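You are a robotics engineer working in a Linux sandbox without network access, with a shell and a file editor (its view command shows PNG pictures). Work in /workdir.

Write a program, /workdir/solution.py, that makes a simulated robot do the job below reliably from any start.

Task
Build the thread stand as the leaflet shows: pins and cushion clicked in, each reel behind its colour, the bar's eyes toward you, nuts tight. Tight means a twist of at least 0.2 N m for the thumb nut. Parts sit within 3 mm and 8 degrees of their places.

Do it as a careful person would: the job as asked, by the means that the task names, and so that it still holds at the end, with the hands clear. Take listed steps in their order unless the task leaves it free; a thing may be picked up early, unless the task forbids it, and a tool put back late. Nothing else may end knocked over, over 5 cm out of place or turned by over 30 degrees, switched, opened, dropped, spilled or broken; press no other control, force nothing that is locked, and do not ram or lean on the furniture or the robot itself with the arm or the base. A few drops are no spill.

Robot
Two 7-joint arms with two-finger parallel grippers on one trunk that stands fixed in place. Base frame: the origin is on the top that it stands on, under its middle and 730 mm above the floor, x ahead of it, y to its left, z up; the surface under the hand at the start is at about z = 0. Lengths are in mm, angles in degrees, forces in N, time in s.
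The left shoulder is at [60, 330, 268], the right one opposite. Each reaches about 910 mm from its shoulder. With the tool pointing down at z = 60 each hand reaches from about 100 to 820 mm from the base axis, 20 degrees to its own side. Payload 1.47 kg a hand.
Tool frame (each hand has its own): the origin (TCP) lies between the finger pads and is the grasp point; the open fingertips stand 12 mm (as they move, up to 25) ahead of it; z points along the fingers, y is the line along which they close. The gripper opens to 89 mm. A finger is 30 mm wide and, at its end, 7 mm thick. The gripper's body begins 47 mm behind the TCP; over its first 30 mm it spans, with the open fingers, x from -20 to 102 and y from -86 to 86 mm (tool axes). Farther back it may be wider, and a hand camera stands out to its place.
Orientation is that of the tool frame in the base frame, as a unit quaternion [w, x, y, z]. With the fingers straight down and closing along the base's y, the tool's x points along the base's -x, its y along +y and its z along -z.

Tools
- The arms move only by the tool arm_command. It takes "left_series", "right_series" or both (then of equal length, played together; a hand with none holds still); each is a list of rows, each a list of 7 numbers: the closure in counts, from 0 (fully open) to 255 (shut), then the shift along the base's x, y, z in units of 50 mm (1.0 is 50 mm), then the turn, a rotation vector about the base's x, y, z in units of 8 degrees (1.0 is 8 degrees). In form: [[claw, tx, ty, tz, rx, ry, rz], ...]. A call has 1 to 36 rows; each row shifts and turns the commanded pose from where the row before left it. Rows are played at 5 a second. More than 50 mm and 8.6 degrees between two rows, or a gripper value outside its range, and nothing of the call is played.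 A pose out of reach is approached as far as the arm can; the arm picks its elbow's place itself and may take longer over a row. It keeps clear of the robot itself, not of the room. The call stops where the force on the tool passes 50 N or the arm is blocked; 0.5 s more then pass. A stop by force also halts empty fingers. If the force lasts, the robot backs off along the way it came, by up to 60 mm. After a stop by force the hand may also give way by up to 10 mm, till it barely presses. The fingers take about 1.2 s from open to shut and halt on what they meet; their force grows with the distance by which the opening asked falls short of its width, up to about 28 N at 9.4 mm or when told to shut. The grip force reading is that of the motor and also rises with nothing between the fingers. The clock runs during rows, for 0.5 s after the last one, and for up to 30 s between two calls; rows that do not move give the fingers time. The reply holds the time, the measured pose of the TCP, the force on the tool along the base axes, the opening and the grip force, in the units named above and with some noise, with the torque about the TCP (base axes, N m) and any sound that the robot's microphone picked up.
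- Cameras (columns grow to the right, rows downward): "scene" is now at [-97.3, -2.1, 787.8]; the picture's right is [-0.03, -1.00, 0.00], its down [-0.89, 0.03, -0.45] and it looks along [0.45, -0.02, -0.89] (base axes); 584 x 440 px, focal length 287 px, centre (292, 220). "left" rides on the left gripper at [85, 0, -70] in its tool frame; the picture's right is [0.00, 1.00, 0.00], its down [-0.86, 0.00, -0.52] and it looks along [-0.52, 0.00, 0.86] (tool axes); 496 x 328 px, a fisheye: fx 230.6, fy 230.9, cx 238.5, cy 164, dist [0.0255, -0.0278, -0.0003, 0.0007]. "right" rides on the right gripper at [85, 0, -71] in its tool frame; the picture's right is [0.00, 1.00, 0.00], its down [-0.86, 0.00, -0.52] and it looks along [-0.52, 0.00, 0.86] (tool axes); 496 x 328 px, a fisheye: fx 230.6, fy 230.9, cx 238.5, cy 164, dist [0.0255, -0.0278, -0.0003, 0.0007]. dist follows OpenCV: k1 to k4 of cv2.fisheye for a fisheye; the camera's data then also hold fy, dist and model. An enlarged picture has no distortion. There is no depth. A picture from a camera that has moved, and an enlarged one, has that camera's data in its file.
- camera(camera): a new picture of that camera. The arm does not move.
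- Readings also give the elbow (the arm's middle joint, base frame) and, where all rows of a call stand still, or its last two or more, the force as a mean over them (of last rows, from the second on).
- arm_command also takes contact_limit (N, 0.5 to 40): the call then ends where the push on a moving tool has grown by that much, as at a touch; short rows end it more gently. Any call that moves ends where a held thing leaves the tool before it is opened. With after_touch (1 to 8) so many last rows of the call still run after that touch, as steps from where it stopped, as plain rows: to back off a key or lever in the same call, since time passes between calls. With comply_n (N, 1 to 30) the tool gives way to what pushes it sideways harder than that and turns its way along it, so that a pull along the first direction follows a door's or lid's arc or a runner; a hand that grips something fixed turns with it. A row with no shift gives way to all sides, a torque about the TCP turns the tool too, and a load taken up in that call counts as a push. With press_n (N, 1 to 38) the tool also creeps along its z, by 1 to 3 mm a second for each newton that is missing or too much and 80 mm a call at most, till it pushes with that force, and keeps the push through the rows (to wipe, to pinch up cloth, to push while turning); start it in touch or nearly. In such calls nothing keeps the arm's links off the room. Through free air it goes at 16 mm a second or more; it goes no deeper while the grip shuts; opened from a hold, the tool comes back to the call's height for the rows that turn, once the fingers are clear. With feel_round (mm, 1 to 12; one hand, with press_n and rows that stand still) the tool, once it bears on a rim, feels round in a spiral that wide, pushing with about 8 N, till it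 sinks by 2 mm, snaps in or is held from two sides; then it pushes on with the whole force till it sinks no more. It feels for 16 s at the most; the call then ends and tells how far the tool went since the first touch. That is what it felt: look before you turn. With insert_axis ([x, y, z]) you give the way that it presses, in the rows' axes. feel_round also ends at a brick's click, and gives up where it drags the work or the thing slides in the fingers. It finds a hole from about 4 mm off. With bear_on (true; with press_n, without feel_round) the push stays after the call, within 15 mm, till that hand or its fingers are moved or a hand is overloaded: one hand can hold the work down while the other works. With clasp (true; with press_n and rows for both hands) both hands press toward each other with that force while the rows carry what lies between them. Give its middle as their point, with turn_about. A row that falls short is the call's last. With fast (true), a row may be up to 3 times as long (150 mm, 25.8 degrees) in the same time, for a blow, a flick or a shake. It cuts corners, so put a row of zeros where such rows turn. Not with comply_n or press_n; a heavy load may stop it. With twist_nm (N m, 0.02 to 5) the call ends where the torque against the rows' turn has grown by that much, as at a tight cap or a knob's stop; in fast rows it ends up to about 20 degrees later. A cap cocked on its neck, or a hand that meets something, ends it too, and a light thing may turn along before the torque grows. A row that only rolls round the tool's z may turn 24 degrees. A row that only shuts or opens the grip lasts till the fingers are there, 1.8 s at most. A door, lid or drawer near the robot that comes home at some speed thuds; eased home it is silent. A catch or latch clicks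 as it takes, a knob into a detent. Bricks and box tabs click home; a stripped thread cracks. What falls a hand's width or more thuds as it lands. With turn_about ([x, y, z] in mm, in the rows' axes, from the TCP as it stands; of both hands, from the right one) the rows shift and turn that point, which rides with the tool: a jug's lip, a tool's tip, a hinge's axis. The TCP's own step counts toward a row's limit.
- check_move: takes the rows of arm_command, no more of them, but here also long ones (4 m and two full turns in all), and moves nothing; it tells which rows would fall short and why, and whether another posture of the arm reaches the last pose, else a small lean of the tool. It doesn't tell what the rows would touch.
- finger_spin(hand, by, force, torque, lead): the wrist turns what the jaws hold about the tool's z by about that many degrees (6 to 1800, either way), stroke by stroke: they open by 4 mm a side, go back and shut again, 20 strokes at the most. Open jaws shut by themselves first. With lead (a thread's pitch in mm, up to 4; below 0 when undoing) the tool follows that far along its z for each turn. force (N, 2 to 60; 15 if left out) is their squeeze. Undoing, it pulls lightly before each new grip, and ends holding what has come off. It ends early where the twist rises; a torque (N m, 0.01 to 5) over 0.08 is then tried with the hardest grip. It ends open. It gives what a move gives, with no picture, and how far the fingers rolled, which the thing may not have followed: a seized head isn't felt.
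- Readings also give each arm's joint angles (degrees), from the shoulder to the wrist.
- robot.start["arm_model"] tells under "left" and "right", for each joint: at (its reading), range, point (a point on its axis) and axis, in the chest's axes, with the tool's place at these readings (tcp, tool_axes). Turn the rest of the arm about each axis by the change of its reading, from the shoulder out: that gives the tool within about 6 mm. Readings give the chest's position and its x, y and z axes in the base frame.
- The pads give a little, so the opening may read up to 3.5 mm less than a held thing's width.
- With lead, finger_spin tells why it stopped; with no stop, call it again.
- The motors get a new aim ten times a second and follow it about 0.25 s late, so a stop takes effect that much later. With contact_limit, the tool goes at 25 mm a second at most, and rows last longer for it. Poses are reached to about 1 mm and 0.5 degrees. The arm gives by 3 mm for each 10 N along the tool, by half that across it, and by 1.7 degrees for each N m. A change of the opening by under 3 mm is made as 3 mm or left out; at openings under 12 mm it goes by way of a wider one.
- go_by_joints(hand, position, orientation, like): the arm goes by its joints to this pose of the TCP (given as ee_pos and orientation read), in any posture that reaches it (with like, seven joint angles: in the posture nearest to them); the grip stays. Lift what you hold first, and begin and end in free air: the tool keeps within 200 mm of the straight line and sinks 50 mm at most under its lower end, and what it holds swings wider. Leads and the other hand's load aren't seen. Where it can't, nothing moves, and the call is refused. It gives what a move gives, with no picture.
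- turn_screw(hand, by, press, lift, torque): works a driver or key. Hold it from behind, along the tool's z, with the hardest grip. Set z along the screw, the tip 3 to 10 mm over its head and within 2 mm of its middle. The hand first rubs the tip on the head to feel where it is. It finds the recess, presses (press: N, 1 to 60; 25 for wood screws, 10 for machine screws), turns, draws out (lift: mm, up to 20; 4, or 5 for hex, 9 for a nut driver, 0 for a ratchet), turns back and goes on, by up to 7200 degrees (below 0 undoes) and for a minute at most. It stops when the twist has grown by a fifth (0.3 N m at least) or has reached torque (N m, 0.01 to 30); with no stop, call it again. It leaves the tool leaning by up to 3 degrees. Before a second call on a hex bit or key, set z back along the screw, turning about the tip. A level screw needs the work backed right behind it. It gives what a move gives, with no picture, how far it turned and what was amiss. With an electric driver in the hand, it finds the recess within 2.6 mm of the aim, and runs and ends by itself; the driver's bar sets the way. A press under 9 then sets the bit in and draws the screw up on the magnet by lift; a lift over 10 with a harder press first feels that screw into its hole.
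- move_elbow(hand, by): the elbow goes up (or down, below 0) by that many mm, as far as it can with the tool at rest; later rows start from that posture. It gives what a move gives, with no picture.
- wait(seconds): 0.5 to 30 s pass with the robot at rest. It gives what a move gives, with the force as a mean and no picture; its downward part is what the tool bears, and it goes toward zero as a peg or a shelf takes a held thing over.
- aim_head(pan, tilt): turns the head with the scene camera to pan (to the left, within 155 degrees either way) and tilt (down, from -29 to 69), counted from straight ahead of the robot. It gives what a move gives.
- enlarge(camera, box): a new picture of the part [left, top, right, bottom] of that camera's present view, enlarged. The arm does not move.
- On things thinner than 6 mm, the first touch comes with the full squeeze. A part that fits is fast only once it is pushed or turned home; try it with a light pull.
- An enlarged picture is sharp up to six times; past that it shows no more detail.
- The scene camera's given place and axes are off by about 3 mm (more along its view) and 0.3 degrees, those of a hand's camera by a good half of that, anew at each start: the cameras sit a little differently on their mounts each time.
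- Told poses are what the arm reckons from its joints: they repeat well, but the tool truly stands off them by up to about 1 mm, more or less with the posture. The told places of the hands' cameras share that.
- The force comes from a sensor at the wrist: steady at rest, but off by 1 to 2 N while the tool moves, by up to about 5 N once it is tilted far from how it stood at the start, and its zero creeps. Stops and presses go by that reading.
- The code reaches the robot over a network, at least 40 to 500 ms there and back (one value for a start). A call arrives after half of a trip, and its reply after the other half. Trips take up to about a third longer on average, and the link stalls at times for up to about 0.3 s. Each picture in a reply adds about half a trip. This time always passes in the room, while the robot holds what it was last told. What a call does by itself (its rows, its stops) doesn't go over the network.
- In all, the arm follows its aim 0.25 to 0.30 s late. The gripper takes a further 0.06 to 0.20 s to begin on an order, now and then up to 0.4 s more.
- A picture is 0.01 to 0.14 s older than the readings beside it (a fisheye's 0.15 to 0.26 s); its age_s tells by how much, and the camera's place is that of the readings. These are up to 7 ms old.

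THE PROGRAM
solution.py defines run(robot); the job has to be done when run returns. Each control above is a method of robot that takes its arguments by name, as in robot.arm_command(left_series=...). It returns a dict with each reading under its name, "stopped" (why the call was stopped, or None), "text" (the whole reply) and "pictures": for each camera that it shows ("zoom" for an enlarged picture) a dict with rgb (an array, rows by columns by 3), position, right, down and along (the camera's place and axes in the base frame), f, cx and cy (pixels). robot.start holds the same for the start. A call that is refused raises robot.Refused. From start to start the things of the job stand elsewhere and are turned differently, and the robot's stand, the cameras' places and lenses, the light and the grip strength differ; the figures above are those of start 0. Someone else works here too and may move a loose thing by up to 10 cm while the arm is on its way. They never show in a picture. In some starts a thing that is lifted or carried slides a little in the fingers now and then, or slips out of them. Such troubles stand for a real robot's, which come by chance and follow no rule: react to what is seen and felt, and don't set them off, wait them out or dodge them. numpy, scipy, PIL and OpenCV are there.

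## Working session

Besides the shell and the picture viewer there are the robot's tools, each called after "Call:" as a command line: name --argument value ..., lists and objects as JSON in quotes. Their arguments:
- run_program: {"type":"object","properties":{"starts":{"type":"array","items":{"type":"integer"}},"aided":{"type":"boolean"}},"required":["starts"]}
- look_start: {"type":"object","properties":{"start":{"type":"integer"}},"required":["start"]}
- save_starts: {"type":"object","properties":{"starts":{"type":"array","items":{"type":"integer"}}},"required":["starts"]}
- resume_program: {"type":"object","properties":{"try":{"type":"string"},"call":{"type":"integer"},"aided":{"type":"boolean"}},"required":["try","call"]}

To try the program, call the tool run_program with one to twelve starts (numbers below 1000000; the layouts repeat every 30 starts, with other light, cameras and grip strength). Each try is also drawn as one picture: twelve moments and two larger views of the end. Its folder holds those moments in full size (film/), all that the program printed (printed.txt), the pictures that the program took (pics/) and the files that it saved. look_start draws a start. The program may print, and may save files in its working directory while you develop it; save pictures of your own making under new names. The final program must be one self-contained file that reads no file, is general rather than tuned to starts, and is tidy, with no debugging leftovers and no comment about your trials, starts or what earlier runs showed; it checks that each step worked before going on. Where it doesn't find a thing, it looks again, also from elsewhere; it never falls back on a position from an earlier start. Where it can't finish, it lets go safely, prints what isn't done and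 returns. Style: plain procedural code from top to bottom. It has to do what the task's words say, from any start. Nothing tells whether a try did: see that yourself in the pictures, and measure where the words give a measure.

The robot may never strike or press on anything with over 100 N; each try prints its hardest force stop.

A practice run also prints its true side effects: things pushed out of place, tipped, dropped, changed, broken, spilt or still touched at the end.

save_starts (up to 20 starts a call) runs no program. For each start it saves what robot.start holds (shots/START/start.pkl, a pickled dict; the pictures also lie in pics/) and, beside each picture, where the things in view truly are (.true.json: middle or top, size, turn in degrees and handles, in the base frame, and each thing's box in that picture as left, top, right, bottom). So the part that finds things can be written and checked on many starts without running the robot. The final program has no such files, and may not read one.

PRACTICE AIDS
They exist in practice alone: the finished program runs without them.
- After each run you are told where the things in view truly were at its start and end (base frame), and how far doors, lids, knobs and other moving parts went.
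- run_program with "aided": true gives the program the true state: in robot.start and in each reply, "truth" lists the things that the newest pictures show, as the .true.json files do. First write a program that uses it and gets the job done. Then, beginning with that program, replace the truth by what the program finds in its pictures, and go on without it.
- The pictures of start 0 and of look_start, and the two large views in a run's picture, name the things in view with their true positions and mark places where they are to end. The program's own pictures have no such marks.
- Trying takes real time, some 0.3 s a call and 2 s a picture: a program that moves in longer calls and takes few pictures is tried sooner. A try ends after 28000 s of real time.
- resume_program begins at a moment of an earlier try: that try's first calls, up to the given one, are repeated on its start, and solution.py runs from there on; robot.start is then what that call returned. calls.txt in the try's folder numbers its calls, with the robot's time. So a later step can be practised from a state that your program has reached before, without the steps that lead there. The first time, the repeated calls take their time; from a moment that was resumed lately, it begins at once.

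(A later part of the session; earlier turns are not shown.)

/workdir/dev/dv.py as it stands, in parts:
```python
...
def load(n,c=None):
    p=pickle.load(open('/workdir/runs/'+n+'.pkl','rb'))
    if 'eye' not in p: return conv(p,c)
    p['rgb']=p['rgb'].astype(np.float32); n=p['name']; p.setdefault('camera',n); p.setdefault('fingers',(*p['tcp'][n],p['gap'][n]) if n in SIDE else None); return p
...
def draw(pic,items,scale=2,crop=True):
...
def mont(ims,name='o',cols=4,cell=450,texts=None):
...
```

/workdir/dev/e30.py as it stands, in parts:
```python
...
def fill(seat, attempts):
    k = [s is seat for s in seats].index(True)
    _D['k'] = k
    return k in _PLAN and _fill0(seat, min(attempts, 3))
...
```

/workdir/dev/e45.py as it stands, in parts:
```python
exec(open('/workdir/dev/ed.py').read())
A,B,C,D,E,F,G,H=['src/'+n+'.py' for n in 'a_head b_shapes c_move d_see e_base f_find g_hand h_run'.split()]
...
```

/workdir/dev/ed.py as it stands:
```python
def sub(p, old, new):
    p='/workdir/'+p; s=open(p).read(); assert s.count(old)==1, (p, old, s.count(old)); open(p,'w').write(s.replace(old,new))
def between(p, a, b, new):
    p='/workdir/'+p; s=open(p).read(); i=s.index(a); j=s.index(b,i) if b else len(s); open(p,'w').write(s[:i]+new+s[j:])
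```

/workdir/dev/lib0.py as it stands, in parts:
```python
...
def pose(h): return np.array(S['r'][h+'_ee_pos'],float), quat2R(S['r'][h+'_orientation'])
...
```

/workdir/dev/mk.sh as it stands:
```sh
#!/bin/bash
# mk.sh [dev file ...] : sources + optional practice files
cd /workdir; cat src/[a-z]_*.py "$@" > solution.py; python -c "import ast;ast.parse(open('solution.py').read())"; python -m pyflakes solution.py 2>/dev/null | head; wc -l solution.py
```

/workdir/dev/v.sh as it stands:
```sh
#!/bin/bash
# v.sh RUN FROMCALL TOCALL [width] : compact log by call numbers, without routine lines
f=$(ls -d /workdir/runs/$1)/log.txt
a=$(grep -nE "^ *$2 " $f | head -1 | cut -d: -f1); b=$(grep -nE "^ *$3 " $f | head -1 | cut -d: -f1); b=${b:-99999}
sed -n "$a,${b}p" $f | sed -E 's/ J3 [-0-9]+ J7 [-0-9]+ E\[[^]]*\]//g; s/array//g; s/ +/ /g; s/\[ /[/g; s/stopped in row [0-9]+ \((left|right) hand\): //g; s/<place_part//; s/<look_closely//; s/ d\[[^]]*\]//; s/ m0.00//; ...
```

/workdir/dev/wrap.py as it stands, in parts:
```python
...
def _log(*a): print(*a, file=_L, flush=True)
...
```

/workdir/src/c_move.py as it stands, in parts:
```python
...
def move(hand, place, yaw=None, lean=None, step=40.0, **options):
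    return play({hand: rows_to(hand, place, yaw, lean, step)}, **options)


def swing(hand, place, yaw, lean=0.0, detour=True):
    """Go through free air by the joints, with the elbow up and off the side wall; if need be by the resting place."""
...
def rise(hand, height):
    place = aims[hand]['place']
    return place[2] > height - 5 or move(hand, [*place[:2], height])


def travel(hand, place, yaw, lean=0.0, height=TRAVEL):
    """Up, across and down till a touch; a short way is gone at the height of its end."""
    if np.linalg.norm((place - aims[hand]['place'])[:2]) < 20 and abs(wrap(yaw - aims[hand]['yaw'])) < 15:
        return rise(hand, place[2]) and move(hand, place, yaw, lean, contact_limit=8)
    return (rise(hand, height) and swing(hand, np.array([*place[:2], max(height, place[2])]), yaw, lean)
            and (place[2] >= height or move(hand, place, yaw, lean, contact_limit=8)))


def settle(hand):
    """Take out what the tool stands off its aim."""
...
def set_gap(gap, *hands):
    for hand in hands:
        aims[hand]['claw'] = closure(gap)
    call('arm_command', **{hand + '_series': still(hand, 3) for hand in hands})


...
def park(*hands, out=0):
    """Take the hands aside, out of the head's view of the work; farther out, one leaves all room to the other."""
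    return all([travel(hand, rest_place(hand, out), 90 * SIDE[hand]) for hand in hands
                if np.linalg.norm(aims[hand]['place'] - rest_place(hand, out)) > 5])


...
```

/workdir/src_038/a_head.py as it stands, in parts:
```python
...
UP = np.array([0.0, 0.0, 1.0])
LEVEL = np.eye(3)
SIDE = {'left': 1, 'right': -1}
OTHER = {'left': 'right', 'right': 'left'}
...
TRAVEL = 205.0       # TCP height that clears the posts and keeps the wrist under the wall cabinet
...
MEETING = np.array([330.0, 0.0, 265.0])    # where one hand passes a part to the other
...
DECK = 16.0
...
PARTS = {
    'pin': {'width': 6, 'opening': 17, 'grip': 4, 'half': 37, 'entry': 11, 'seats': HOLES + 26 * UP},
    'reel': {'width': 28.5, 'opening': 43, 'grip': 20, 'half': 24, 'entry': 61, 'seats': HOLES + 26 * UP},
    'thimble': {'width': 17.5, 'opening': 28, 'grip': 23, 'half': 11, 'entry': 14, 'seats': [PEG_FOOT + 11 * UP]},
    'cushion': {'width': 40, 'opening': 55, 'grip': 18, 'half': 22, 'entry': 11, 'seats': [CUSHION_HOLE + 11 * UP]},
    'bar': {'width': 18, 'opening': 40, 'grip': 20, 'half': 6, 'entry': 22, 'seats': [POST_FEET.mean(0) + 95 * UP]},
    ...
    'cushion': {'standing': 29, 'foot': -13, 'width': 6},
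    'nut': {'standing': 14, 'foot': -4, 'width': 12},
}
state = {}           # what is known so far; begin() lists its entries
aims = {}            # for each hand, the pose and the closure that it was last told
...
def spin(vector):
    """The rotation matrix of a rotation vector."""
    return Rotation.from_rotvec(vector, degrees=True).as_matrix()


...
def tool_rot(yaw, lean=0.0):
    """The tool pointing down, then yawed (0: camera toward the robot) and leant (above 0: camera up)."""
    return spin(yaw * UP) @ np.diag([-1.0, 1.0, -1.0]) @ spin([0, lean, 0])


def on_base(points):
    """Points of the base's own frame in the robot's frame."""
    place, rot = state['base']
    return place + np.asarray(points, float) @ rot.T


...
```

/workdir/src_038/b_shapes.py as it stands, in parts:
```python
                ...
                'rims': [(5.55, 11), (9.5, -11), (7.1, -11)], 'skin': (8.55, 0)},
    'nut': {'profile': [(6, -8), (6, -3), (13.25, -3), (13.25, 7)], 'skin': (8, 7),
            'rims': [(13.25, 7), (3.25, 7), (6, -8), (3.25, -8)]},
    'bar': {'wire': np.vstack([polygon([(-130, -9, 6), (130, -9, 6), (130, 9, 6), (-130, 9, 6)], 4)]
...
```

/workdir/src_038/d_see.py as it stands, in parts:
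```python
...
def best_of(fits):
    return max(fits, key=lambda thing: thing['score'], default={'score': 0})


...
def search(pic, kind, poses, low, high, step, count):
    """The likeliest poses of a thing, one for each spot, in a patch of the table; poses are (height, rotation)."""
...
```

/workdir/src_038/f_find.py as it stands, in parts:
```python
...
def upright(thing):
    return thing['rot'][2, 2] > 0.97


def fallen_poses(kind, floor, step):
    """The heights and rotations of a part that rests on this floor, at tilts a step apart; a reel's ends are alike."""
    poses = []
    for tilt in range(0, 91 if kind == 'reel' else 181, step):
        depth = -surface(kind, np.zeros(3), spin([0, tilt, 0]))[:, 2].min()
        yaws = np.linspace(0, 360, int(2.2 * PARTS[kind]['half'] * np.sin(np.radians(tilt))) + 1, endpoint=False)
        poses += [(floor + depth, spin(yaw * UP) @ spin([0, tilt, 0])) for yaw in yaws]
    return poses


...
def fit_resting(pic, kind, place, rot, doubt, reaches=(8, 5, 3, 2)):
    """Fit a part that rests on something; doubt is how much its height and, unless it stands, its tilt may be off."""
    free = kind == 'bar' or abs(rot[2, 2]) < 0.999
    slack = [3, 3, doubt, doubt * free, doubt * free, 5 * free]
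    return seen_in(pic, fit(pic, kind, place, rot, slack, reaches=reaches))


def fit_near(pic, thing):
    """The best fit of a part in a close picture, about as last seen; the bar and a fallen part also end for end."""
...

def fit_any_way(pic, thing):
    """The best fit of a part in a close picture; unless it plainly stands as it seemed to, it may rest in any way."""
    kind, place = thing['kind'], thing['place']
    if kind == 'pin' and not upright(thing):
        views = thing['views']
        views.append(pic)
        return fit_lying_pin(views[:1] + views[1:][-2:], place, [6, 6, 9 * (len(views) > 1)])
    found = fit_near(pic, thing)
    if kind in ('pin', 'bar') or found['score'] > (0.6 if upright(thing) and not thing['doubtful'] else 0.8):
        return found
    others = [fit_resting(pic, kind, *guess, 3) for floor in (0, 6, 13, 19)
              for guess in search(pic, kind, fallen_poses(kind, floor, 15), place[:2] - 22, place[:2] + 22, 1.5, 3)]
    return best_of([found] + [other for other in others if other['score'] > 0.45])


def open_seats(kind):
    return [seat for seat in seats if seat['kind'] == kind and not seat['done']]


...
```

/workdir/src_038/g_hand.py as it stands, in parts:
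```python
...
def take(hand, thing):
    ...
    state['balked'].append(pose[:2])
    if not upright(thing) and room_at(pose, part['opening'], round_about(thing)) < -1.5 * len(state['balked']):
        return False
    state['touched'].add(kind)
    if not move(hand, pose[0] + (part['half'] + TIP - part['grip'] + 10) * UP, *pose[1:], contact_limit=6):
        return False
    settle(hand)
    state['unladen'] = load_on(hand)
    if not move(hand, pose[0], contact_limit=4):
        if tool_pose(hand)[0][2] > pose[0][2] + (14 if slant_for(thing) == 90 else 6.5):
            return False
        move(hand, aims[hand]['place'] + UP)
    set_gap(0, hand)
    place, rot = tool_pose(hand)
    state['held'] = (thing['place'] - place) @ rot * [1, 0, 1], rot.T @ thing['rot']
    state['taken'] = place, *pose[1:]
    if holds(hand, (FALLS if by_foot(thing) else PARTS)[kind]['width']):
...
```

```bash
cd /workdir; python - <<'E'
exec(open('/workdir/dev/ed.py').read())
sub('src/b_shapes.py',"""    'nut': {'profile': [(6, -8), (6, -3), (13.25, -3), (13.25, 7)], 'skin': (8, 7),
            'rims': [(13.25, 7), (3.25, 7), (6, -8), (3.25, -8)]},""","""    'nut': {'profile': [(7, -8), (7, -3), (13.25, -3), (13.25, 7)], 'skin': (9, 7),
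            'rims': [(13.25, 7), (3.25, 7), (13.25, -3), (7, -3), (7, -8), (3.25, -8)]},""")
sub('src/b_shapes.py',"'skin': (9, 7)","'skin': (8, 7)")
sub('src/a_head.py',"'nut': {'standing': 14, 'foot': -4, 'width': 12}","'nut': {'standing': 14, 'foot': -4, 'width': 14}")
sub('src/f_find.py','''def fit_any_way(pic, thing):''','''def side_up(pic, nut):
    """A level nut's disc looks alike from both sides: it lies with its hub up unless that fits clearly worse."""
    disc = nut['place'] + 2 * nut['rot'][:, 2]
    ready, hub_up = (fit_resting(pic, 'nut', disc - 2 * rot[:, 2], rot, 3) for rot in (LEVEL, spin([0, 180, 0])))
    return hub_up if hub_up['score'] > max(0.5, 0.85 * ready['score']) else ready


def fit_any_way(pic, thing):''')
sub('src/f_find.py','''    return best_of([found] + [other for other in others if other['score'] > 0.45])
''','''    found = best_of([found] + [other for other in others if other['score'] > 0.45])
    return side_up(pic, found) if kind == 'nut' and abs(found['rot'][2, 2]) > 0.99 else found
''')
sub('src/g_hand.py',"    if not move(hand, pose[0], contact_limit=4):","    if not move(hand, pose[0], step=40 if upright(thing) else 2, contact_limit=4):")
E
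cat > dev/t72.py <<'E'
exec(open('/workdir/dev/dv.py').read())
import re
from multiprocessing import Pool
J=[]
for d in sorted(glob.glob('/workdir/runs/03[4-9]*')):
    L=open(d+'/log.txt').read().split('\n') if glob.glob(d+'/log.txt') else []
    for i,l in enumerate(L):
        if l.startswith('    near nut'):
            m=re.search(r' p(\d+)',L[i-1]); w=re.search(r'was \[([^]]*)\] (\S+) tilt (\d+)',l); sc=float(re.search(r'sc (\S+)',l).group(1))
            if m and w and int(w.group(3))==0 and sc>0.4: J.append((d.split('/')[-1]+'/p'+m.group(1),np.array(w.group(1).split(),float),sc))
def f(j):
    n,pl,sc=j
    try: p=load(n)
    except Exception as e: return None
    th={'kind':'nut','place':pl,'rot':LEVEL,'doubtful':True}
    r=fit_any_way(p,th); disc=r['place']+2*r['rot'][:,2]
    a,b=(fit_resting(p,'nut',disc-2*rot[:,2],rot,3)['score'] for rot in (LEVEL,spin([0,180,0])))
    return f"{n} old {sc:.2f} new {r['score']:.2f} z{r['place'][2]:.1f} up {r['rot'][2,2]:.2f} ratio {b/a:.2f}"
with Pool(4) as P:
    for r in P.map(f,J):
        if r: print(r)
E
nproc; time python dev/t72.py | sort -k10 -n | awk '{printf "%s; ", $0} NR%2==0{print ""}'
```

```text
2
039_start249/p334 old 0.76 new 0.76 z13.4 up 1.00 ratio 0.52; 037_start234/p340 old 0.78 new 0.77 z8.3 up 1.00 ratio 0.55; 
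037_start232/p109 old 0.71 new 0.72 z12.9 up 1.00 ratio 0.56; 037_start234/p357 old 0.78 new 0.77 z7.7 up 1.00 ratio 0.56; 
037_start234/p454 old 0.79 new 0.78 z7.8 up 1.00 ratio 0.56; 037_start234/p470 old 0.76 new 0.75 z7.5 up 1.00 ratio 0.56; 
037_start234/p207 old 0.78 new 0.77 z8.0 up 1.00 ratio 0.57; 037_start234/p255 old 0.79 new 0.77 z8.0 up 1.00 ratio 0.57; 
037_start234/p306 old 0.80 new 0.79 z8.0 up 1.00 ratio 0.57; 037_start234/p390 old 0.84 new 0.83 z7.8 up 1.00 ratio 0.57; 
037_start234/p422 old 0.79 new 0.78 z7.8 up 1.00 ratio 0.57; 037_start234/p438 old 0.84 new 0.84 z7.9 up 1.00 ratio 0.57; 
037_start227/p112 old 0.71 new 0.71 z13.3 up 1.00 ratio 0.58; 037_start228/p123 old 0.86 new 0.86 z14.3 up 1.00 ratio 0.58; 
037_start230/p103 old 0.83 new 0.83 z13.4 up 1.00 ratio 0.58; 037_start234/p272 old 0.84 new 0.83 z7.7 up 1.00 ratio 0.58; 
037_start234/p486 old 0.87 new 0.87 z7.8 up 1.00 ratio 0.58; 039_start244/p595 old 0.82 new 0.83 z13.9 up 1.00 ratio 0.58; 
039_start249/p317 old 0.78 new 0.78 z13.2 up 1.00 ratio 0.58; 037_start229/p116 old 0.87 new 0.87 z13.9 up 1.00 ratio 0.59; 
037_start233/p129 old 0.88 new 0.87 z14.3 up 1.00 ratio 0.59; 037_start234/p106 old 0.86 new 0.86 z13.9 up 1.00 ratio 0.59; 
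037_start234/p124 old 0.88 new 0.88 z8.4 up 1.00 ratio 0.59; 037_start234/p173 old 0.86 new 0.86 z7.7 up 1.00 ratio 0.59; 
037_start234/p223 old 0.86 new 0.85 z7.8 up 1.00 ratio 0.59; 037_start234/p239 old 0.84 new 0.83 z8.2 up 1.00 ratio 0.59; 
037_start234/p323 old 0.84 new 0.82 z8.4 up 1.00 ratio 0.59; 037_start234/p374 old 0.87 new 0.87 z8.1 up 1.00 ratio 0.59; 
037_start234/p406 old 0.85 new 0.85 z8.3 up 1.00 ratio 0.59; 037_start235/p115 old 0.84 new 0.84 z13.6 up 1.00 ratio 0.59; 
037_start236/p109 old 0.84 new 0.83 z13.4 up 1.00 ratio 0.59; 037_start237/p092 old 0.86 new 0.86 z14.1 up 1.00 ratio 0.59; 
039_start240/p435 old 0.88 new 0.87 z13.2 up 1.00 ratio 0.59; 039_start240/p452 old 0.86 new 0.87 z13.6 up 1.00 ratio 0.59; 
039_start240/p456 old 0.87 new 0.86 z13.6 up 1.00 ratio 0.59; 039_start241/p360 old 0.88 new 0.88 z13.7 up 1.00 ratio 0.59; 
039_start242/p437 old 0.87 new 0.87 z13.7 up 1.00 ratio 0.59; 039_start242/p454 old 0.87 new 0.87 z14.0 up 1.00 ratio 0.59; 
039_start243/p401 old 0.88 new 0.88 z13.6 up 1.00 ratio 0.59; 039_start243/p418 old 0.86 new 0.85 z13.6 up 1.00 ratio 0.59; 
039_start244/p544 old 0.85 new 0.84 z14.0 up 1.00 ratio 0.59; 039_start244/p630 old 0.85 new 0.85 z13.9 up 1.00 ratio 0.59; 
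039_start245/p388 old 0.85 new 0.86 z13.7 up 1.00 ratio 0.59; 039_start246/p559 old 0.87 new 0.87 z14.3 up 1.00 ratio 0.59; 
037_start226/p129 old 0.86 new 0.86 z13.5 up 1.00 ratio 0.60; 037_start230/p099 old 0.87 new 0.87 z13.6 up 1.00 ratio 0.60; 
037_start232/p105 old 0.81 new 0.80 z13.1 up 1.00 ratio 0.60; 037_start233/p125 old 0.87 new 0.86 z13.9 up 1.00 ratio 0.60; 
037_start234/p140 old 0.84 new 0.84 z7.8 up 1.00 ratio 0.60; 037_start234/p190 old 0.83 new 0.82 z8.2 up 1.00 ratio 0.60; 
037_start234/p289 old 0.84 new 0.83 z8.4 up 1.00 ratio 0.60; 037_start236/p113 old 0.85 new 0.85 z13.8 up 1.00 ratio 0.60; 
037_start237/p088 old 0.87 new 0.87 z13.7 up 1.00 ratio 0.60; 038_start234/p141 old 0.85 new 0.85 z8.0 up 1.00 ratio 0.60; 
038_start234/p146 old 0.87 new 0.87 z14.0 up 1.00 ratio 0.60; 039_start242/p458 old 0.86 new 0.86 z13.7 up 1.00 ratio 0.60; 
039_start243/p367 old 0.85 new 0.85 z13.7 up 1.00 ratio 0.60; 039_start245/p367 old 0.84 new 0.84 z13.1 up 1.00 ratio 0.60; 
039_start248/p409 old 0.84 new 0.84 z14.6 up 1.00 ratio 0.60; 039_start248/p426 old 0.85 new 0.85 z14.2 up 1.00 ratio 0.60; 
039_start249/p338 old 0.84 new 0.84 z13.9 up 1.00 ratio 0.60; 039_start252/p364 old 0.81 new 0.81 z13.4 up 1.00 ratio 0.60; 
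039_start252/p385 old 0.86 new 0.86 z13.8 up 1.00 ratio 0.60; 039_start252/p402 old 0.88 new 0.88 z14.0 up 1.00 ratio 0.60; 
037_start226/p133 old 0.84 new 0.84 z13.7 up 1.00 ratio 0.61; 037_start228/p119 old 0.83 new 0.83 z13.5 up 1.00 ratio 0.61; 
037_start229/p112 old 0.86 new 0.86 z13.4 up 1.00 ratio 0.61; 037_start231/p091 old 0.87 new 0.87 z14.2 up 1.00 ratio 0.61; 
037_start231/p095 old 0.86 new 0.87 z13.8 up 1.00 ratio 0.61; 037_start235/p111 old 0.86 new 0.86 z13.9 up 1.00 ratio 0.61; 
039_start241/p339 old 0.86 new 0.86 z13.8 up 1.00 ratio 0.61; 039_start241/p356 old 0.85 new 0.85 z13.8 up 1.00 ratio 0.61; 
039_start243/p384 old 0.87 new 0.87 z13.8 up 1.00 ratio 0.61; 039_start246/p542 old 0.83 new 0.82 z14.0 up 1.00 ratio 0.61; 
039_start248/p430 old 0.87 new 0.88 z14.2 up 1.00 ratio 0.61; 039_start248/p464 old 0.86 new 0.86 z14.7 up 1.00 ratio 0.61; 
039_start252/p381 old 0.86 new 0.87 z13.8 up 1.00 ratio 0.61; 037_start227/p108 old 0.87 new 0.88 z13.9 up 1.00 ratio 0.62; 
037_start234/p156 old 0.84 new 0.84 z8.4 up 1.00 ratio 0.62; 038_start234/p142 old 0.85 new 0.84 z8.1 up 1.00 ratio 0.62; 
039_start243/p333 old 0.86 new 0.86 z13.5 up 1.00 ratio 0.62; 039_start246/p563 old 0.87 new 0.88 z14.1 up 1.00 ratio 0.62; 
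039_start245/p384 old 0.90 new 0.89 z7.5 up 1.00 ratio 0.63; 039_start241/p396 old 0.70 new 0.69 z123.4 up -1.00 ratio 0.99; 
039_start241/p377 old 0.73 new 0.74 z12.6 up -1.00 ratio 1.02; 039_start242/p475 old 0.74 new 0.76 z12.8 up -1.00 ratio 1.04; 
039_start244/p578 old 0.62 new 0.55 z7.1 up 0.80 ratio 1.05; 039_start244/p635 old 0.65 new 0.56 z7.3 up 0.79 ratio 1.05; 
039_start240/p473 old 0.75 new 0.79 z12.7 up -1.00 ratio 1.06; 039_start244/p612 old 0.64 new 0.81 z6.1 up -1.00 ratio 1.06; 
039_start249/p355 old 0.70 new 0.74 z13.0 up -1.00 ratio 1.07; 039_start244/p561 old 0.61 new 0.50 z6.8 up 0.79 ratio 1.10; 
real	1m0.777s
user	1m52.159s
sys	0m1.910s
```

```bash
cd /workdir; grep -A1 -E "p(561|578|612|635) " runs/039_start244/log.txt | cut -c1-150; cat > dev/t73.py <<'E'
exec(open('/workdir/dev/dv.py').read())
import re
L=open('/workdir/runs/039_start244/log.txt').read().split('\n'); ims=[];tx=[]
for k in (561,578,612,635):
    i=[i for i,l in enumerate(L) if f' p{k} ' in l][0]; pl=np.array(re.search(r'was \[([^]]*)\]',L[i+1]).group(1).split(),float)
    p=load(f'039_start244/p{k}'); th={'kind':'nut','place':pl,'rot':LEVEL,'doubtful':True}
    r=fit_any_way(p,th); a=fit_near(p,th); u=fit_near(p,dict(th,rot=spin([0,180,0]),place=pl*[1,1,0]+7*UP))
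    for t in (r,a,u): ims.append(draw(p,[t])); tx.append(f"{t['score']:.2f} {t['place'].round(1)} {t['rot'][2,2]:.2f}")
mont(ims,cols=6,cell=300,texts=tx)
E
python dev/t73.py
```

```text
1162 2920.8 enl look_closely<take right p561  
    near nut [476.6 -54.5   6.3] tilt 180.0 yaw 0.0 sc 0.61 m0.00 [0.29, 1.0] was [468.2 -54.4  14. ] 0.76 tilt 0 T None
--
1192 2984.9 enl look_closely<take right p578  
    near nut [476.5 -54.6   6.1] tilt 180.0 yaw 0.0 sc 0.62 m0.00 [0.31, 1.05] was [468.2 -54.5  14. ] 0.83 tilt 0 T None
--
1253 3100.2 enl look_closely<take right p612  
    near nut [476.5 -54.9   6. ] tilt 180.0 yaw 0.0 sc 0.64 m0.00 [0.31, 1.01] was [468.2 -54.5  14. ] 0.82 tilt 0 T None
--
1315 3374.2 enl look_closely<take right p635  
    near nut [476.5 -54.8   6.2] tilt 180.0 yaw 0.0 sc 0.65 m0.00 [0.29, 1.0] was [468.3 -54.4  14. ] 0.82 tilt 0 T None
```

View /workdir/pics/o.png

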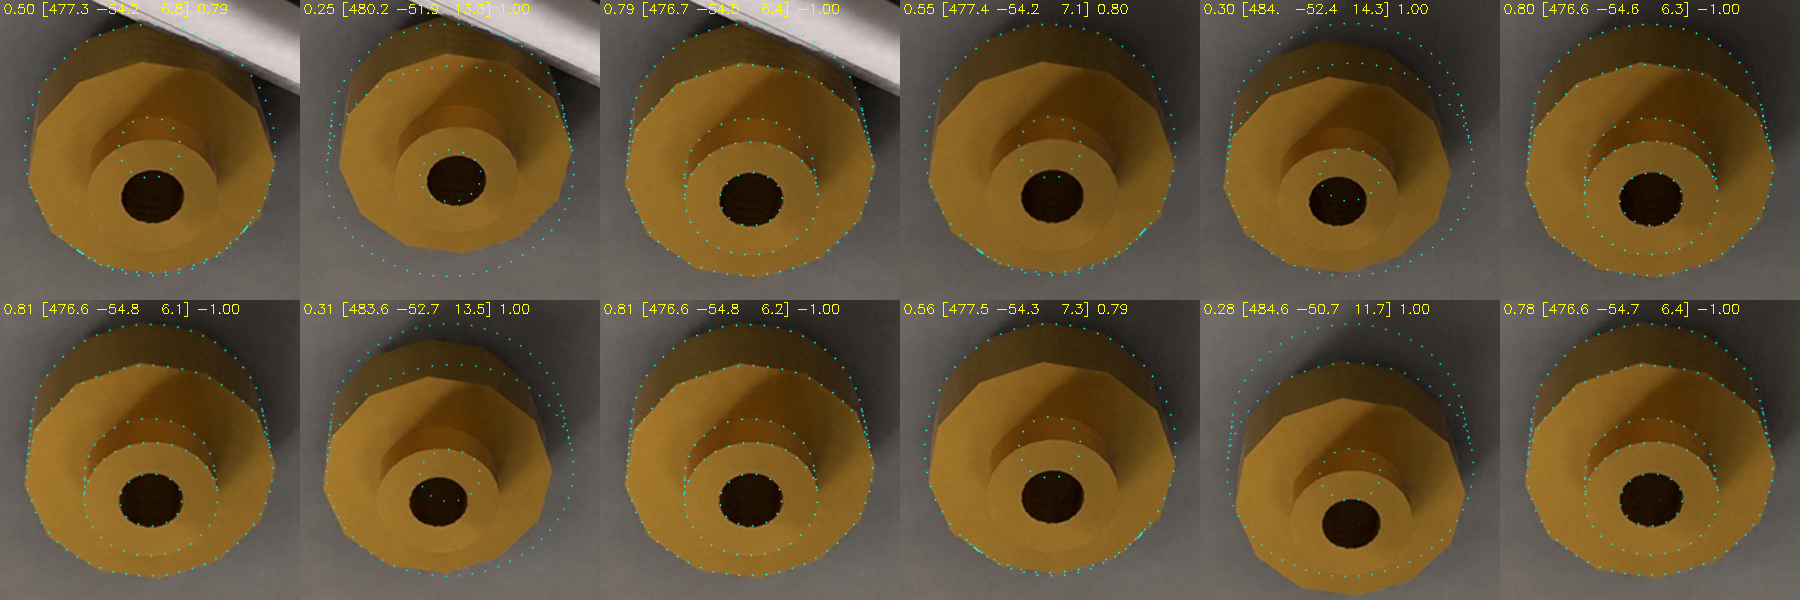

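```bash
cd /workdir; python - <<'E'
exec(open('/workdir/dev/ed.py').read())
between('src/f_find.py','def side_up(pic, nut):','def fit_any_way(pic, thing):','')
E
sed -n '/^def fit_lying_pin/,/^def open_seats/p' src/f_find.py | tail -25; dev/v.sh 039_start244 1160 1200 200
```

```text
        sunk = np.maximum(3 + PARTS['pin']['half'] * np.abs(rots[:, 2, 2]) - poses[:, 2], 0)
        scores = np.array([pin_likeness(pic, poses[:, :3], rots[:, :, 2]) for pic in views])
        best = np.argsort(0.015 * sunk - scores.mean(0))[:60]
        poses = poses[best]
    pin = {'kind': 'pin', 'place': poses[0, :3], 'rot': rots[best[0]], 'score': scores[-1, best[0]]}
    return seen_in(views[-1], pin)


def fit_any_way(pic, thing):
    """The best fit of a part in a close picture; unless it plainly stands as it seemed to, it may rest in any way."""
    kind, place = thing['kind'], thing['place']
    if kind == 'pin' and not upright(thing):
        views = thing['views']
        views.append(pic)
        return fit_lying_pin(views[:1] + views[1:][-2:], place, [6, 6, 9 * (len(views) > 1)])
    found = fit_near(pic, thing)
    if kind in ('pin', 'bar') or found['score'] > (0.6 if upright(thing) and not thing['doubtful'] else 0.8):
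        return found
    others = [fit_resting(pic, kind, *guess, 3) for floor in (0, 6, 13, 19)
              for guess in search(pic, kind, fallen_poses(kind, floor, 15), place[:2] - 22, place[:2] + 22, 1.5, 3)]
    found = best_of([found] + [other for other in others if other['score'] > 0.45])
    return side_up(pic, found) if kind == 'nut' and abs(found['rot'][2, 2]) > 0.99 else found


def open_seats(kind):
 near nut [476.6 -54.5 6.3] tilt 180.0 yaw 0.0 sc 0.61 [0.29, 1.0] was [468.2 -54.4 14. ] 0.76 tilt 0 T None
 near nut [476.4 -54.9 6.2] tilt 180.0 yaw 14.0 sc 0.62 [0.3, 0.95] was [476.6 -54.5 6.3] 0.76 tilt 180 T None
1167 arm take | r [476.2 -54.4 58.4] y-180.0 g38.7 F[-1.6 1.9 -1.8] 
1169 arm take | r [476. -55.5 56.1] y-180.0 g38.7 F[-0.3 2.1 -2.6] touch 
 pick False nut
=== fill False nut [-115. 42. 125] call 1169
 SEEN nut [([468.0, -54.0, 14.0], 0, 0.83)] T []
 near nut [476.5 -54.6 6.1] tilt 180.0 yaw 0.0 sc 0.62 [0.31, 1.05] was [468.2 -54.5 14. ] 0.83 tilt 0 T None
 near nut [476.5 -54.8 5.9] tilt 180.0 yaw -14.0 sc 0.64 [0.42, 1.15] was [476.5 -54.6 6.1] 0.83 tilt 180 T None
1195 arm take | r [476.9 -55.4 58. ] y-156.0 g38.7 F[-0.6 1.8 -3. ] 
1197 arm take | r [476.4 -54.4 41.7] y-155.9 g38.7 F[-0.4 1.9 -2.5] touch 
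 pick False nut
```

```bash
cd /workdir; python - <<'E'
exec(open('/workdir/dev/ed.py').read())
sub('src/f_find.py','''    return side_up(pic, found) if kind == 'nut' and abs(found['rot'][2, 2]) > 0.99 else found
''','''    return or_hub_up(pic, thing, found) if kind == 'nut' else found
''')
sub('src/f_find.py','''def fit_any_way(pic, thing):''','''def or_hub_up(pic, nut, found):
    """A nut's disc looks alike from both sides: it counts as lying hub up unless that fits clearly worse."""
    hub_up = best_of(fit_near(pic, dict(nut, place=np.array([*nut['place'][:2], floor + 7]), rot=spin([0, 180, 0])))
                     for floor in (0, 6, DECK))
    return hub_up if hub_up['score'] > max(0.55, 0.85 * found['score']) else found


def fit_any_way(pic, thing):''')
s=open('dev/t72.py').read()
s=s.replace("and int(w.group(3))==0 and sc>0.4:","and sc>0.3 and (sc<0.8 or 'tilt 0.0' not in l):")
s=s.replace("""    return f"{n} old""","""    return f"{n[2:]} {tl} old""").replace("n,pl,sc=j","n,pl,sc,tl=j").replace("float),sc))","float),sc,re.search(r'tilt (\\S+)',l).group(1)))").replace(" ratio {b/a:.2f}","")
open('dev/t72.py','w').write(s)
E
time python dev/t72.py | awk '{printf "%s; ", $0} NR%2==0{print ""}'; cat dev/res.py; ls dev/*.py | grep -v "dev/t[0-9]"
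```

```text
7_start227/p112 0.0 old 0.71 new 0.72 z13.1 up 1.00; 7_start232/p109 0.0 old 0.71 new 0.72 z12.8 up 1.00; 
7_start234/p207 0.0 old 0.78 new 0.78 z8.2 up 1.00; 7_start234/p255 0.0 old 0.79 new 0.77 z8.2 up 1.00; 
7_start234/p340 0.0 old 0.78 new 0.77 z8.5 up 1.00; 7_start234/p357 0.0 old 0.78 new 0.77 z7.7 up 1.00; 
7_start234/p422 0.0 old 0.79 new 0.78 z8.0 up 1.00; 7_start234/p454 0.0 old 0.79 new 0.79 z8.1 up 1.00; 
7_start234/p470 0.0 old 0.76 new 0.75 z7.8 up 1.00; 9_start240/p473 0.0 old 0.75 new 0.79 z13.0 up -1.00; 
9_start241/p377 0.0 old 0.73 new 0.74 z12.6 up -1.00; 9_start241/p396 0.0 old 0.70 new 0.69 z119.3 up 1.00; 
9_start241/p413 57.0 old 0.41 new 0.29 z20.2 up 1.00; 9_start241/p434 60.0 old 0.40 new 0.30 z19.1 up 1.00; 
9_start241/p451 57.5 old 0.42 new 0.30 z20.0 up 1.00; 9_start241/p472 57.1 old 0.43 new 0.30 z20.4 up 1.00; 
9_start241/p473 91.6 old 0.41 new 0.32 z10.9 up 1.00; 9_start241/p493 54.3 old 0.45 new 0.47 z16.7 up 0.58; 
9_start242/p475 0.0 old 0.74 new 0.75 z12.6 up -1.00; 9_start243/p350 90.3 old 0.66 new 0.63 z18.7 up -0.01; 
9_start243/p351 90.1 old 0.69 new 0.39 z9.6 up 1.00; 9_start243/p441 117.0 old 0.53 new 0.23 z12.3 up 1.00; 
9_start243/p442 90.5 old 0.88 new 0.88 z11.9 up -0.01; 9_start244/p561 180.0 old 0.61 new 0.79 z6.4 up -1.00; 
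9_start244/p562 180.0 old 0.62 new 0.78 z6.3 up -1.00; 9_start244/p578 180.0 old 0.62 new 0.80 z6.3 up -1.00; 
9_start244/p579 180.0 old 0.64 new 0.81 z6.0 up -1.00; 9_start244/p612 180.0 old 0.64 new 0.81 z6.2 up -1.00; 
9_start244/p613 180.0 old 0.63 new 0.79 z6.3 up -1.00; 9_start244/p635 180.0 old 0.65 new 0.78 z6.5 up -1.00; 
9_start244/p636 180.0 old 0.63 new 0.81 z6.6 up -1.00; 9_start245/p405 90.6 old 0.66 new 0.67 z18.4 up -0.01; 
9_start245/p406 90.3 old 0.65 new 0.38 z9.1 up 1.00; 9_start245/p465 116.6 old 0.51 new 0.25 z12.2 up 1.00; 
9_start245/p466 90.3 old 0.89 new 0.89 z12.3 up -0.01; 9_start246/p580 89.0 old 0.81 new 0.77 z18.3 up 0.02; 
9_start246/p597 89.2 old 0.81 new 0.79 z18.3 up 0.01; 9_start246/p614 88.9 old 0.78 new 0.74 z18.2 up 0.01; 
9_start246/p631 89.0 old 0.79 new 0.76 z18.4 up 0.01; 9_start246/p648 89.0 old 0.81 new 0.77 z18.4 up 0.01; 
9_start246/p665 89.0 old 0.80 new 0.77 z18.4 up 0.01; 9_start246/p682 89.3 old 0.81 new 0.78 z18.3 up 0.01; 
9_start249/p317 0.0 old 0.78 new 0.78 z13.0 up 1.00; 9_start249/p334 0.0 old 0.76 new 0.76 z13.4 up 1.00; 
9_start249/p355 0.0 old 0.70 new 0.74 z13.0 up -1.00; 9_start249/p377 0.0 old 0.31 new 0.29 z12.0 up 1.00; 


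# ---- practice: go on from a saved moment
def _restore(robot, path):
    s, a, th, se, _D['n'], _D['pics'] = _pk.load(open(path, 'rb'))
    state.clear(); state.update(s); state.update(robot=robot, reading=robot.start)
    aims.update(a); things[:] = th; seats[:] = se
    state.pop('first things', None)
    state['first things'] = s['first things']; state['first tiles'] = []
dev/arm.py
dev/arm2.py
dev/dv.py
dev/e1.py
dev/e10.py
dev/e2.py
dev/e20.py
dev/e21.py
dev/e3.py
dev/e30.py
dev/e31.py
dev/e32.py
dev/e33.py
dev/e34.py
dev/e4.py
dev/e40.py
dev/e41.py
dev/e42.py
dev/e43.py
dev/e44.py
dev/e45.py
dev/e5.py
dev/e6.py
dev/e7.py
dev/e8.py
dev/e9.py
dev/ed.py
dev/end.py
dev/ins.py
dev/lib0.py
dev/m1.py
dev/m2.py
dev/m3.py
dev/m4.py
dev/mont.py
dev/res.py
dev/rod.py
dev/shapes.py
dev/trace.py
dev/tune.py
dev/vt.py
dev/wrap.py
dev/x1.py
real	1m55.396s
user	3m42.183s
sys	0m2.460s
```

```bash
cd /workdir; cat > dev/t74.py <<'E'
exec(open('/workdir/dev/dv.py').read())
import re
from multiprocessing import Pool
C=[(243,350),(243,351),(243,441),(243,442),(245,405),(245,406),(245,465),(245,466),(246,580),(241,413),(241,473),(241,493)]
def f(c):
    L=open(f'/workdir/runs/039_start{c[0]}/log.txt').read().split('\n')
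    i=[i for i,l in enumerate(L) if f' p{c[1]} ' in l][0]; pl=np.array(re.search(r'was \[([^]]*)\]',L[i+1]).group(1).split(),float)
    p=load(f'039_start{c[0]}/p{c[1]}'); th={'kind':'nut','place':pl,'rot':LEVEL,'doubtful':True}
    r=fit_any_way(p,th)
    return draw(p,[r]),f"{c[1]} {r['score']:.2f} z{r['place'][2]:.0f} {r['rot'][2,2]:.2f}"
with Pool(2) as P: R=P.map(f,C)
print([r[1] for r in R])
mont([r[0] for r in R],cols=6,cell=250,texts=[r[1] for r in R])
E
python - <<'E'
exec(open('/workdir/dev/ed.py').read())
sub('src/f_find.py','''    poses = []
    for tilt in range(0, 91 if kind == 'reel' else 181, step):''','''    poses, size = [], max(PARTS[kind]['half'], PARTS[kind]['width'] / 2)
    for tilt in range(0, 91 if kind == 'reel' else 181, step):''')
sub('src/f_find.py',"int(2.2 * PARTS[kind]['half'] * np.sin","int(2.2 * size * np.sin")
E
time python dev/t74.py; grep -n "p580 " runs/039_start246/log.txt | cut -c1-50
```

```text
['350 0.82 z18 0.00', '351 0.83 z12 0.00', '441 0.87 z13 -0.00', '442 0.88 z12 -0.01', '405 0.67 z18 -0.01', '406 0.51 z15 0.07', '465 0.89 z13 -0.00', '466 0.90 z13 -0.01', '580 0.77 z19 0.01', '413 0.29 z20 1.00', '473 0.32 z11 1.00', '493 0.16 z15 1.00']
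1604:1046 2564.4 enl look_closely<take right p580 
real	0m38.412s
user	1m14.830s
sys	0m0.750s
```

View /workdir/pics/o.png

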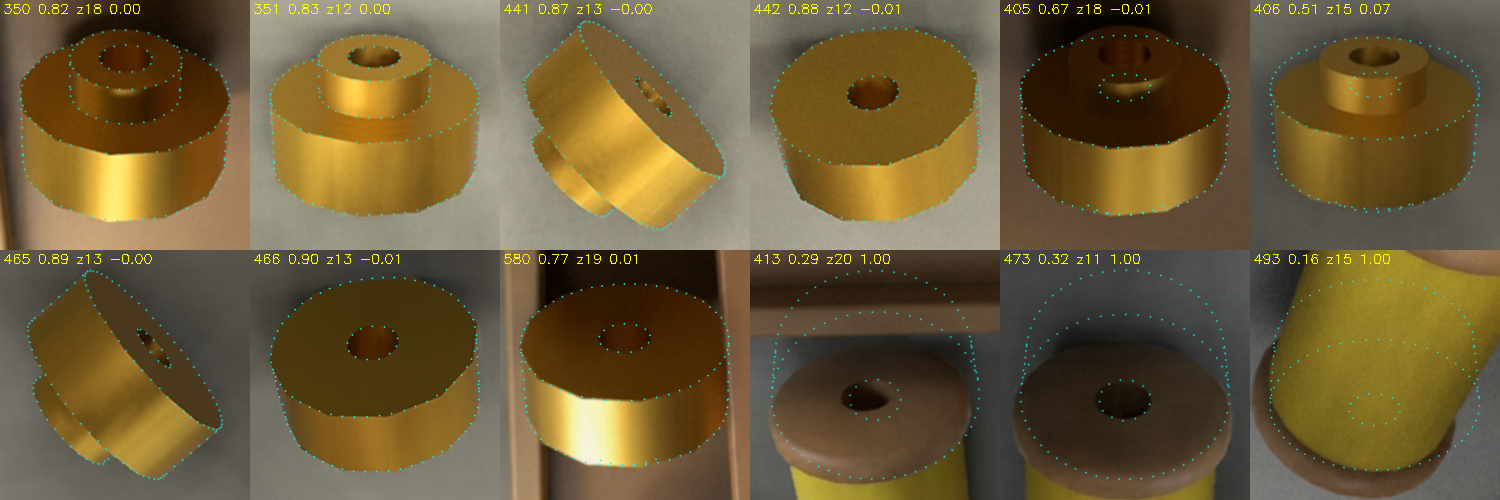

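```bash
cd /workdir; python - <<'E'
exec(open('/workdir/dev/ed.py').read())
between('src/f_find.py','def or_hub_up(pic, nut, found):','def fit_any_way(pic, thing):','''def hub_side(pic, nut, found):
    """A nut's disc looks alike from both sides: its hub counts as facing the camera unless that fits clearly worse."""
    over, axis = spin([0, 180, 0]), found['rot'][:, 2]
    fits = [fit_near(pic, dict(nut, place=np.array([*nut['place'][:2], floor + 7]), rot=over)) for floor in (0, 6, DECK)]
    if axis @ found['sight'] > 0:
        fits.append(fit_resting(pic, 'nut', found['place'] + 4 * axis, found['rot'] @ over, 3))
    return best_of(fits) if best_of(fits)['score'] > max(0.55, 0.88 * found['score']) else found


''')
sub('src/f_find.py',"or_hub_up(pic, thing, found)","hub_side(pic, thing, found)")
sub('src/f_find.py',"""    fits = [fit_near(pic, dict(nut, place=np.array([*nut['place'][:2], floor + 7]), rot=over)) for floor in (0, 6, DECK)]
""","""    fits = [fit_near(pic, dict(nut, place=np.array([*nut['place'][:2], z + 7]), rot=over)) for z in (0, 6, DECK)]
""")
E
sed -i 's/(241,413),(241,473),(241,493)/(241,377),(244,561),(249,334)/' dev/t74.py; python dev/t74.py;  dev/v.sh 039_start246 1040 1062 200; awk 'length>120' src/*.py
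```

```text
['350 0.82 z18 0.00', '351 0.83 z12 0.00', '441 0.87 z13 -0.00', '442 0.88 z12 -0.01', '405 0.75 z18 0.01', '406 0.73 z12 -0.03', '465 0.89 z13 -0.00', '466 0.90 z13 -0.01', '580 0.77 z19 0.01', '377 0.74 z13 -1.00', '561 0.79 z6 -1.00', '334 0.76 z13 1.00']
 SEEN nut [([383.0, -201.0, 19.0], 90, np.float64(0.87))] T []
 part_in False nut [278. -111.4 132.3] tilt 0.0 yaw -91.7 sc -0.01 d [-0.4 -0.3 7.4] T None
 near nut [382.2 -201.9 18.3] tilt 89.0 yaw 3.3 sc 0.81 [0.48, 1.3] was [383. -200.7 19.2] 0.61 tilt 90 T None
 pick False nut
=== fill False nut [115. 42. 125] call 1046
```

```bash
cd /workdir; cat > dev/e50.py <<'E'


# ---- practice: nuts are set down hub up once, to try the recovery
_lift0 = lift
_D['flips'] = 0
def lift(hand, thing):
    r = _lift0(hand, thing)
    if r and thing['kind'] == 'nut' and upright(thing) and _D['flips'] <= 2 - len(open_seats('nut')):
        _D['flips'] += 1
        giver, taker = hand, OTHER[hand]; offset, turn = state['held']
        yaw = 90 * SIDE[giver]; giving, taking = tool_rot(yaw, 90), tool_rot(yaw, -90)
        set_gap(39, taker); travel(giver, MEETING - giving @ offset, yaw, 90); swing(taker, MEETING - 100 * taking[:, 2], yaw, -90)
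        move(taker, MEETING - 50 * taking[:, 2]); settle(giver); settle(taker)
        move(taker, MEETING - 28.7 * taking[:, 2], step=4, contact_limit=3); set_gap(0, taker); set_gap(39, giver)
        move(giver, aims[giver]['place'] - 70 * giving[:, 2]); park(giver, out=90); move(taker, [*MEETING[:2], TRAVEL], lean=0.0)
        spot = on_base((30, -110, 0)) if _D['flips'] == 1 else thing['place'] * [1, 1, 0]
        travel(taker, spot + 70 * UP, 180 if _D['flips'] == 1 else 120 * SIDE[taker])
        move(taker, spot + 30 * UP, step=3, contact_limit=2); set_gap(39, taker); rise(taker, TRAVEL)
        _log('    DROP nut', spot)
        return False
    return r
def build():
    for kind in ('bar', 'nut'):
        for seat in open_seats(kind):
            seat['done'] = fill(seat, 4)
E
dev/mk.sh dev/wrap.py dev/trace.py dev/e50.py
```

```text
1736 solution.py
```

Call:
run_program --starts '[240,242]' --aided true

```text
start 240: the program ran to its end; ended at 832 s after 311 calls; force stops 0; side effects: none; picture: runs/042_start240/film.png
truly, at the start (base frame, mm): thread stand base middle [254.0, 7.0, 64.0], turned 82.0 degrees; cotton reel middle [275.0, 224.0, 30.0], turned 4.0 degrees; cotton reel middle [210.0, 283.0, 30.0], turned 4.0 degrees; cotton reel middle [335.0, 228.0, 30.0], turned 4.0 degrees; cotton reel middle [215.0, 219.0, 30.0], turned 4.0 degrees; cotton reel middle [330.0, 292.0, 30.0], turned 4.0 degrees; cotton reel middle [270.0, 287.0, 30.0], turned 4.0 degrees; thimble middle [316.0, -376.0, 11.0], turned 131.0 degrees; guide bar middle [305.0, -220.0, 20.0], turned 0.0 degrees; reel pin middle [200.0, -265.0, 45.0], turned 0.0 degrees; reel pin middle [200.0, -310.0, 45.0], turned 0.0 degrees; reel pin middle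 [235.0, -265.0, 45.0], turned 0.0 degrees; reel pin middle [235.0, -310.0, 45.0], turned 0.0 degrees; reel pin middle [270.0, -265.0, 45.0], turned 0.0 degrees; reel pin middle [270.0, -310.0, 45.0], turned 0.0 degrees; pin cushion middle [319.0, -288.0, 30.0], turned 0.0 degrees
truly, at the end (base frame, mm): thread stand base middle [240.0, 0.0, 64.0], turned -88.0 degrees; cotton reel middle [275.0, 224.0, 30.0], turned 4.0 degrees; cotton reel middle [210.0, 283.0, 30.0], turned 4.0 degrees; cotton reel middle [335.0, 228.0, 30.0], turned 4.0 degrees; cotton reel middle [215.0, 219.0, 30.0], turned 4.0 degrees; cotton reel middle [330.0, 292.0, 30.0], turned 4.0 degrees; cotton reel middle [270.0, 287.0, 30.0], turned 4.0 degrees; thimble middle [316.0, -376.0, 11.0], turned 131.0 degrees; guide bar middle [278.0, 1.0, 111.0], turned -88.0 degrees; reel pin middle [200.0, -265.0, 45.0], turned 0.0 degrees; reel pin middle [200.0, -310.0, 45.0], turned 0.0 degrees; reel pin middle [235.0, -265.0, 45.0], turned 0.0 degrees; reel pin middle [235.0, -310.0, 45.0], turned 0.0 degrees; reel pin middle [270.0, -265.0, 45.0], turned 0.0 degrees; reel pin middle [270.0, -310.0, 45.0], turned 0.0 degrees; pin cushion middle [319.0, -288.0, 30.0], turned 0.0 degrees
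Not done: pin, pin, pin, pin, pin, pin, reel, reel, reel, reel, reel, reel, thimble, cushion, nut

start 242: the program ran to its end; ended at 886 s after 298 calls; force stops 0; side effects: none; picture: runs/042_start242/film.png
truly, at the start (base frame, mm): thread stand base middle [355.0, -73.0, 64.0], turned 174.0 degrees; cotton reel middle [375.0, 173.0, 30.0], turned 0.0 degrees; cotton reel middle [315.0, 237.0, 30.0], turned 0.0 degrees; cotton reel middle [435.0, 173.0, 30.0], turned 0.0 degrees; cotton reel middle [315.0, 173.0, 30.0], turned 0.0 degrees; cotton reel middle [435.0, 237.0, 30.0], turned 0.0 degrees; cotton reel middle [375.0, 237.0, 30.0], turned 0.0 degrees; thimble middle [446.0, -450.0, 11.0], turned -20.0 degrees; guide bar middle [405.0, -270.0, 20.0], turned 0.0 degrees; reel pin middle [300.0, -315.0, 45.0], turned 0.0 degrees; reel pin middle [300.0, -360.0, 45.0], turned 0.0 degrees; reel pin middle [335.0, -315.0, 45.0], turned 0.0 degrees; reel pin middle [335.0, -360.0, 45.0], turned 0.0 degrees; reel pin middle [370.0, -315.0, 45.0], turned 0.0 degrees; reel pin middle [370.0, -360.0, 45.0], turned 0.0 degrees; pin cushion middle [419.0, -338.0, 30.0], turned 0.0 degrees
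truly, at the end (base frame, mm): thread stand base middle [274.0, -42.0, 64.0], turned -91.0 degrees; cotton reel middle [375.0, 173.0, 30.0], turned 0.0 degrees; cotton reel middle [315.0, 237.0, 30.0], turned 0.0 degrees; cotton reel middle [435.0, 173.0, 30.0], turned 0.0 degrees; cotton reel middle [315.0, 173.0, 30.0], turned 0.0 degrees; cotton reel middle [435.0, 237.0, 30.0], turned 0.0 degrees; cotton reel middle [375.0, 237.0, 30.0], turned 0.0 degrees; thimble middle [446.0, -450.0, 11.0], turned -20.0 degrees; guide bar middle [312.0, -43.0, 111.0], turned -92.0 degrees; reel pin middle [300.0, -315.0, 45.0], turned 0.0 degrees; reel pin middle [300.0, -360.0, 45.0], turned 0.0 degrees; reel pin middle [335.0, -315.0, 45.0], turned 0.0 degrees; reel pin middle [335.0, -360.0, 45.0], turned 0.0 degrees; reel pin middle [370.0, -315.0, 45.0], turned 0.0 degrees; reel pin middle [370.0, -360.0, 45.0], turned 0.0 degrees; pin cushion middle [419.0, -338.0, 30.0], turned 0.0 degrees
Not done: pin, pin, pin, pin, pin, pin, reel, reel, reel, reel, reel, reel, thimble, cushion, nut
```

```bash
cd /workdir; dev/s.sh '042*'; a=$(grep -m1 -B1 "DROP" runs/042_start240/log.txt | head -1 | awk '{print $1}'); dev/v.sh 042_start240 $a 999 170 | grep -v "fin screw" | head -70
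```

```text
042_start240 ba@129[sH] nu@222[Dp] nu!FAIL@311[pp] 
042_start242 ba@110[sH] nu@195[RDRU] nu!FAIL@292[RROOODOOpOOpOOOOp] O
 DROP nut [131.4 -34.3 0. ]
 SEEN nut [([128.0, -34.0, 14.0], 0, 0.84)] T []
 part_in False nut [277.7 116.2 133.4] tilt 0.0 yaw -87.7 sc -0.02 d [0.2 -0.3 8.4] T None
 near nut [128.4 -33.5 14. ] sc -0.03 [0.02, 0.07] was [128. -33.6 14. ] 0.84 tilt 0 T None
 pick False nut
 SEEN nut [([415.0, -311.0, 14.0], 0, np.float64(0.9))] T []
 part_in False nut [277.8 116.2 133.3] tilt 0.0 yaw -87.7 sc 0.00 d [0.3 -0.3 8.3] T None
 near nut [414.4 -312. 13.7] sc 0.86 [0.23, 0.94] was [414.5 -311.1 14. ] 0.90 tilt 0 T None
204 arm take | r [414.2 -311.8 57. ] y173.9 g38.8 F[0.4 0.1 -0.2] 
205 arm take | r [414. -311.9 33.9] y173.9 g38.8 F[0.2 0.2 -0.3] 
207 arm lift | r [414.1 -311.9 46.8] y173.9 g26.8 F[0. 0.2 -0.7] 
 base_in base [240.4 -0.3 0. ] tilt 0.0 yaw -87.8 sc 0.54 T [(([240, 0, 64]), -88.0, 0)]
 held True nut off [0.4 -0.1 19.9] tilt -0.1 lean -0.1 sc 0.86 Toff [0. 0. 0] Ttilt None
213 arm lower | r [276.2 116.6 159.1] y-126.0 g26.8 F[0. -0.1 -0.6] 
216 arm lower | r [277.5 115.6 150.9] y-126.0 g26.8 F[0. -0.1 -0.2] touch 
 insert True nut short 6.0 click False
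 part_in True nut [277.9 115.9 124.6] tilt 0.0 yaw -87.8 sc 0.80 d [-0.1 -0.3 -0.4] T None
=== fill True nut [-115. 42. 125] call 222
 SEEN nut [([587.0, 80.0, 10.0], 0, 0.39)] T []
 pick False nut
 SEEN nut [] T []
 SEEN nut [([587.0, 80.0, 10.0], 0, 0.4)] T []
 pick False nut
 SEEN nut [] T []
=== fill False nut [115. 42. 125] call 311
real 1119.3305351734161 cpu 537.893019884
```

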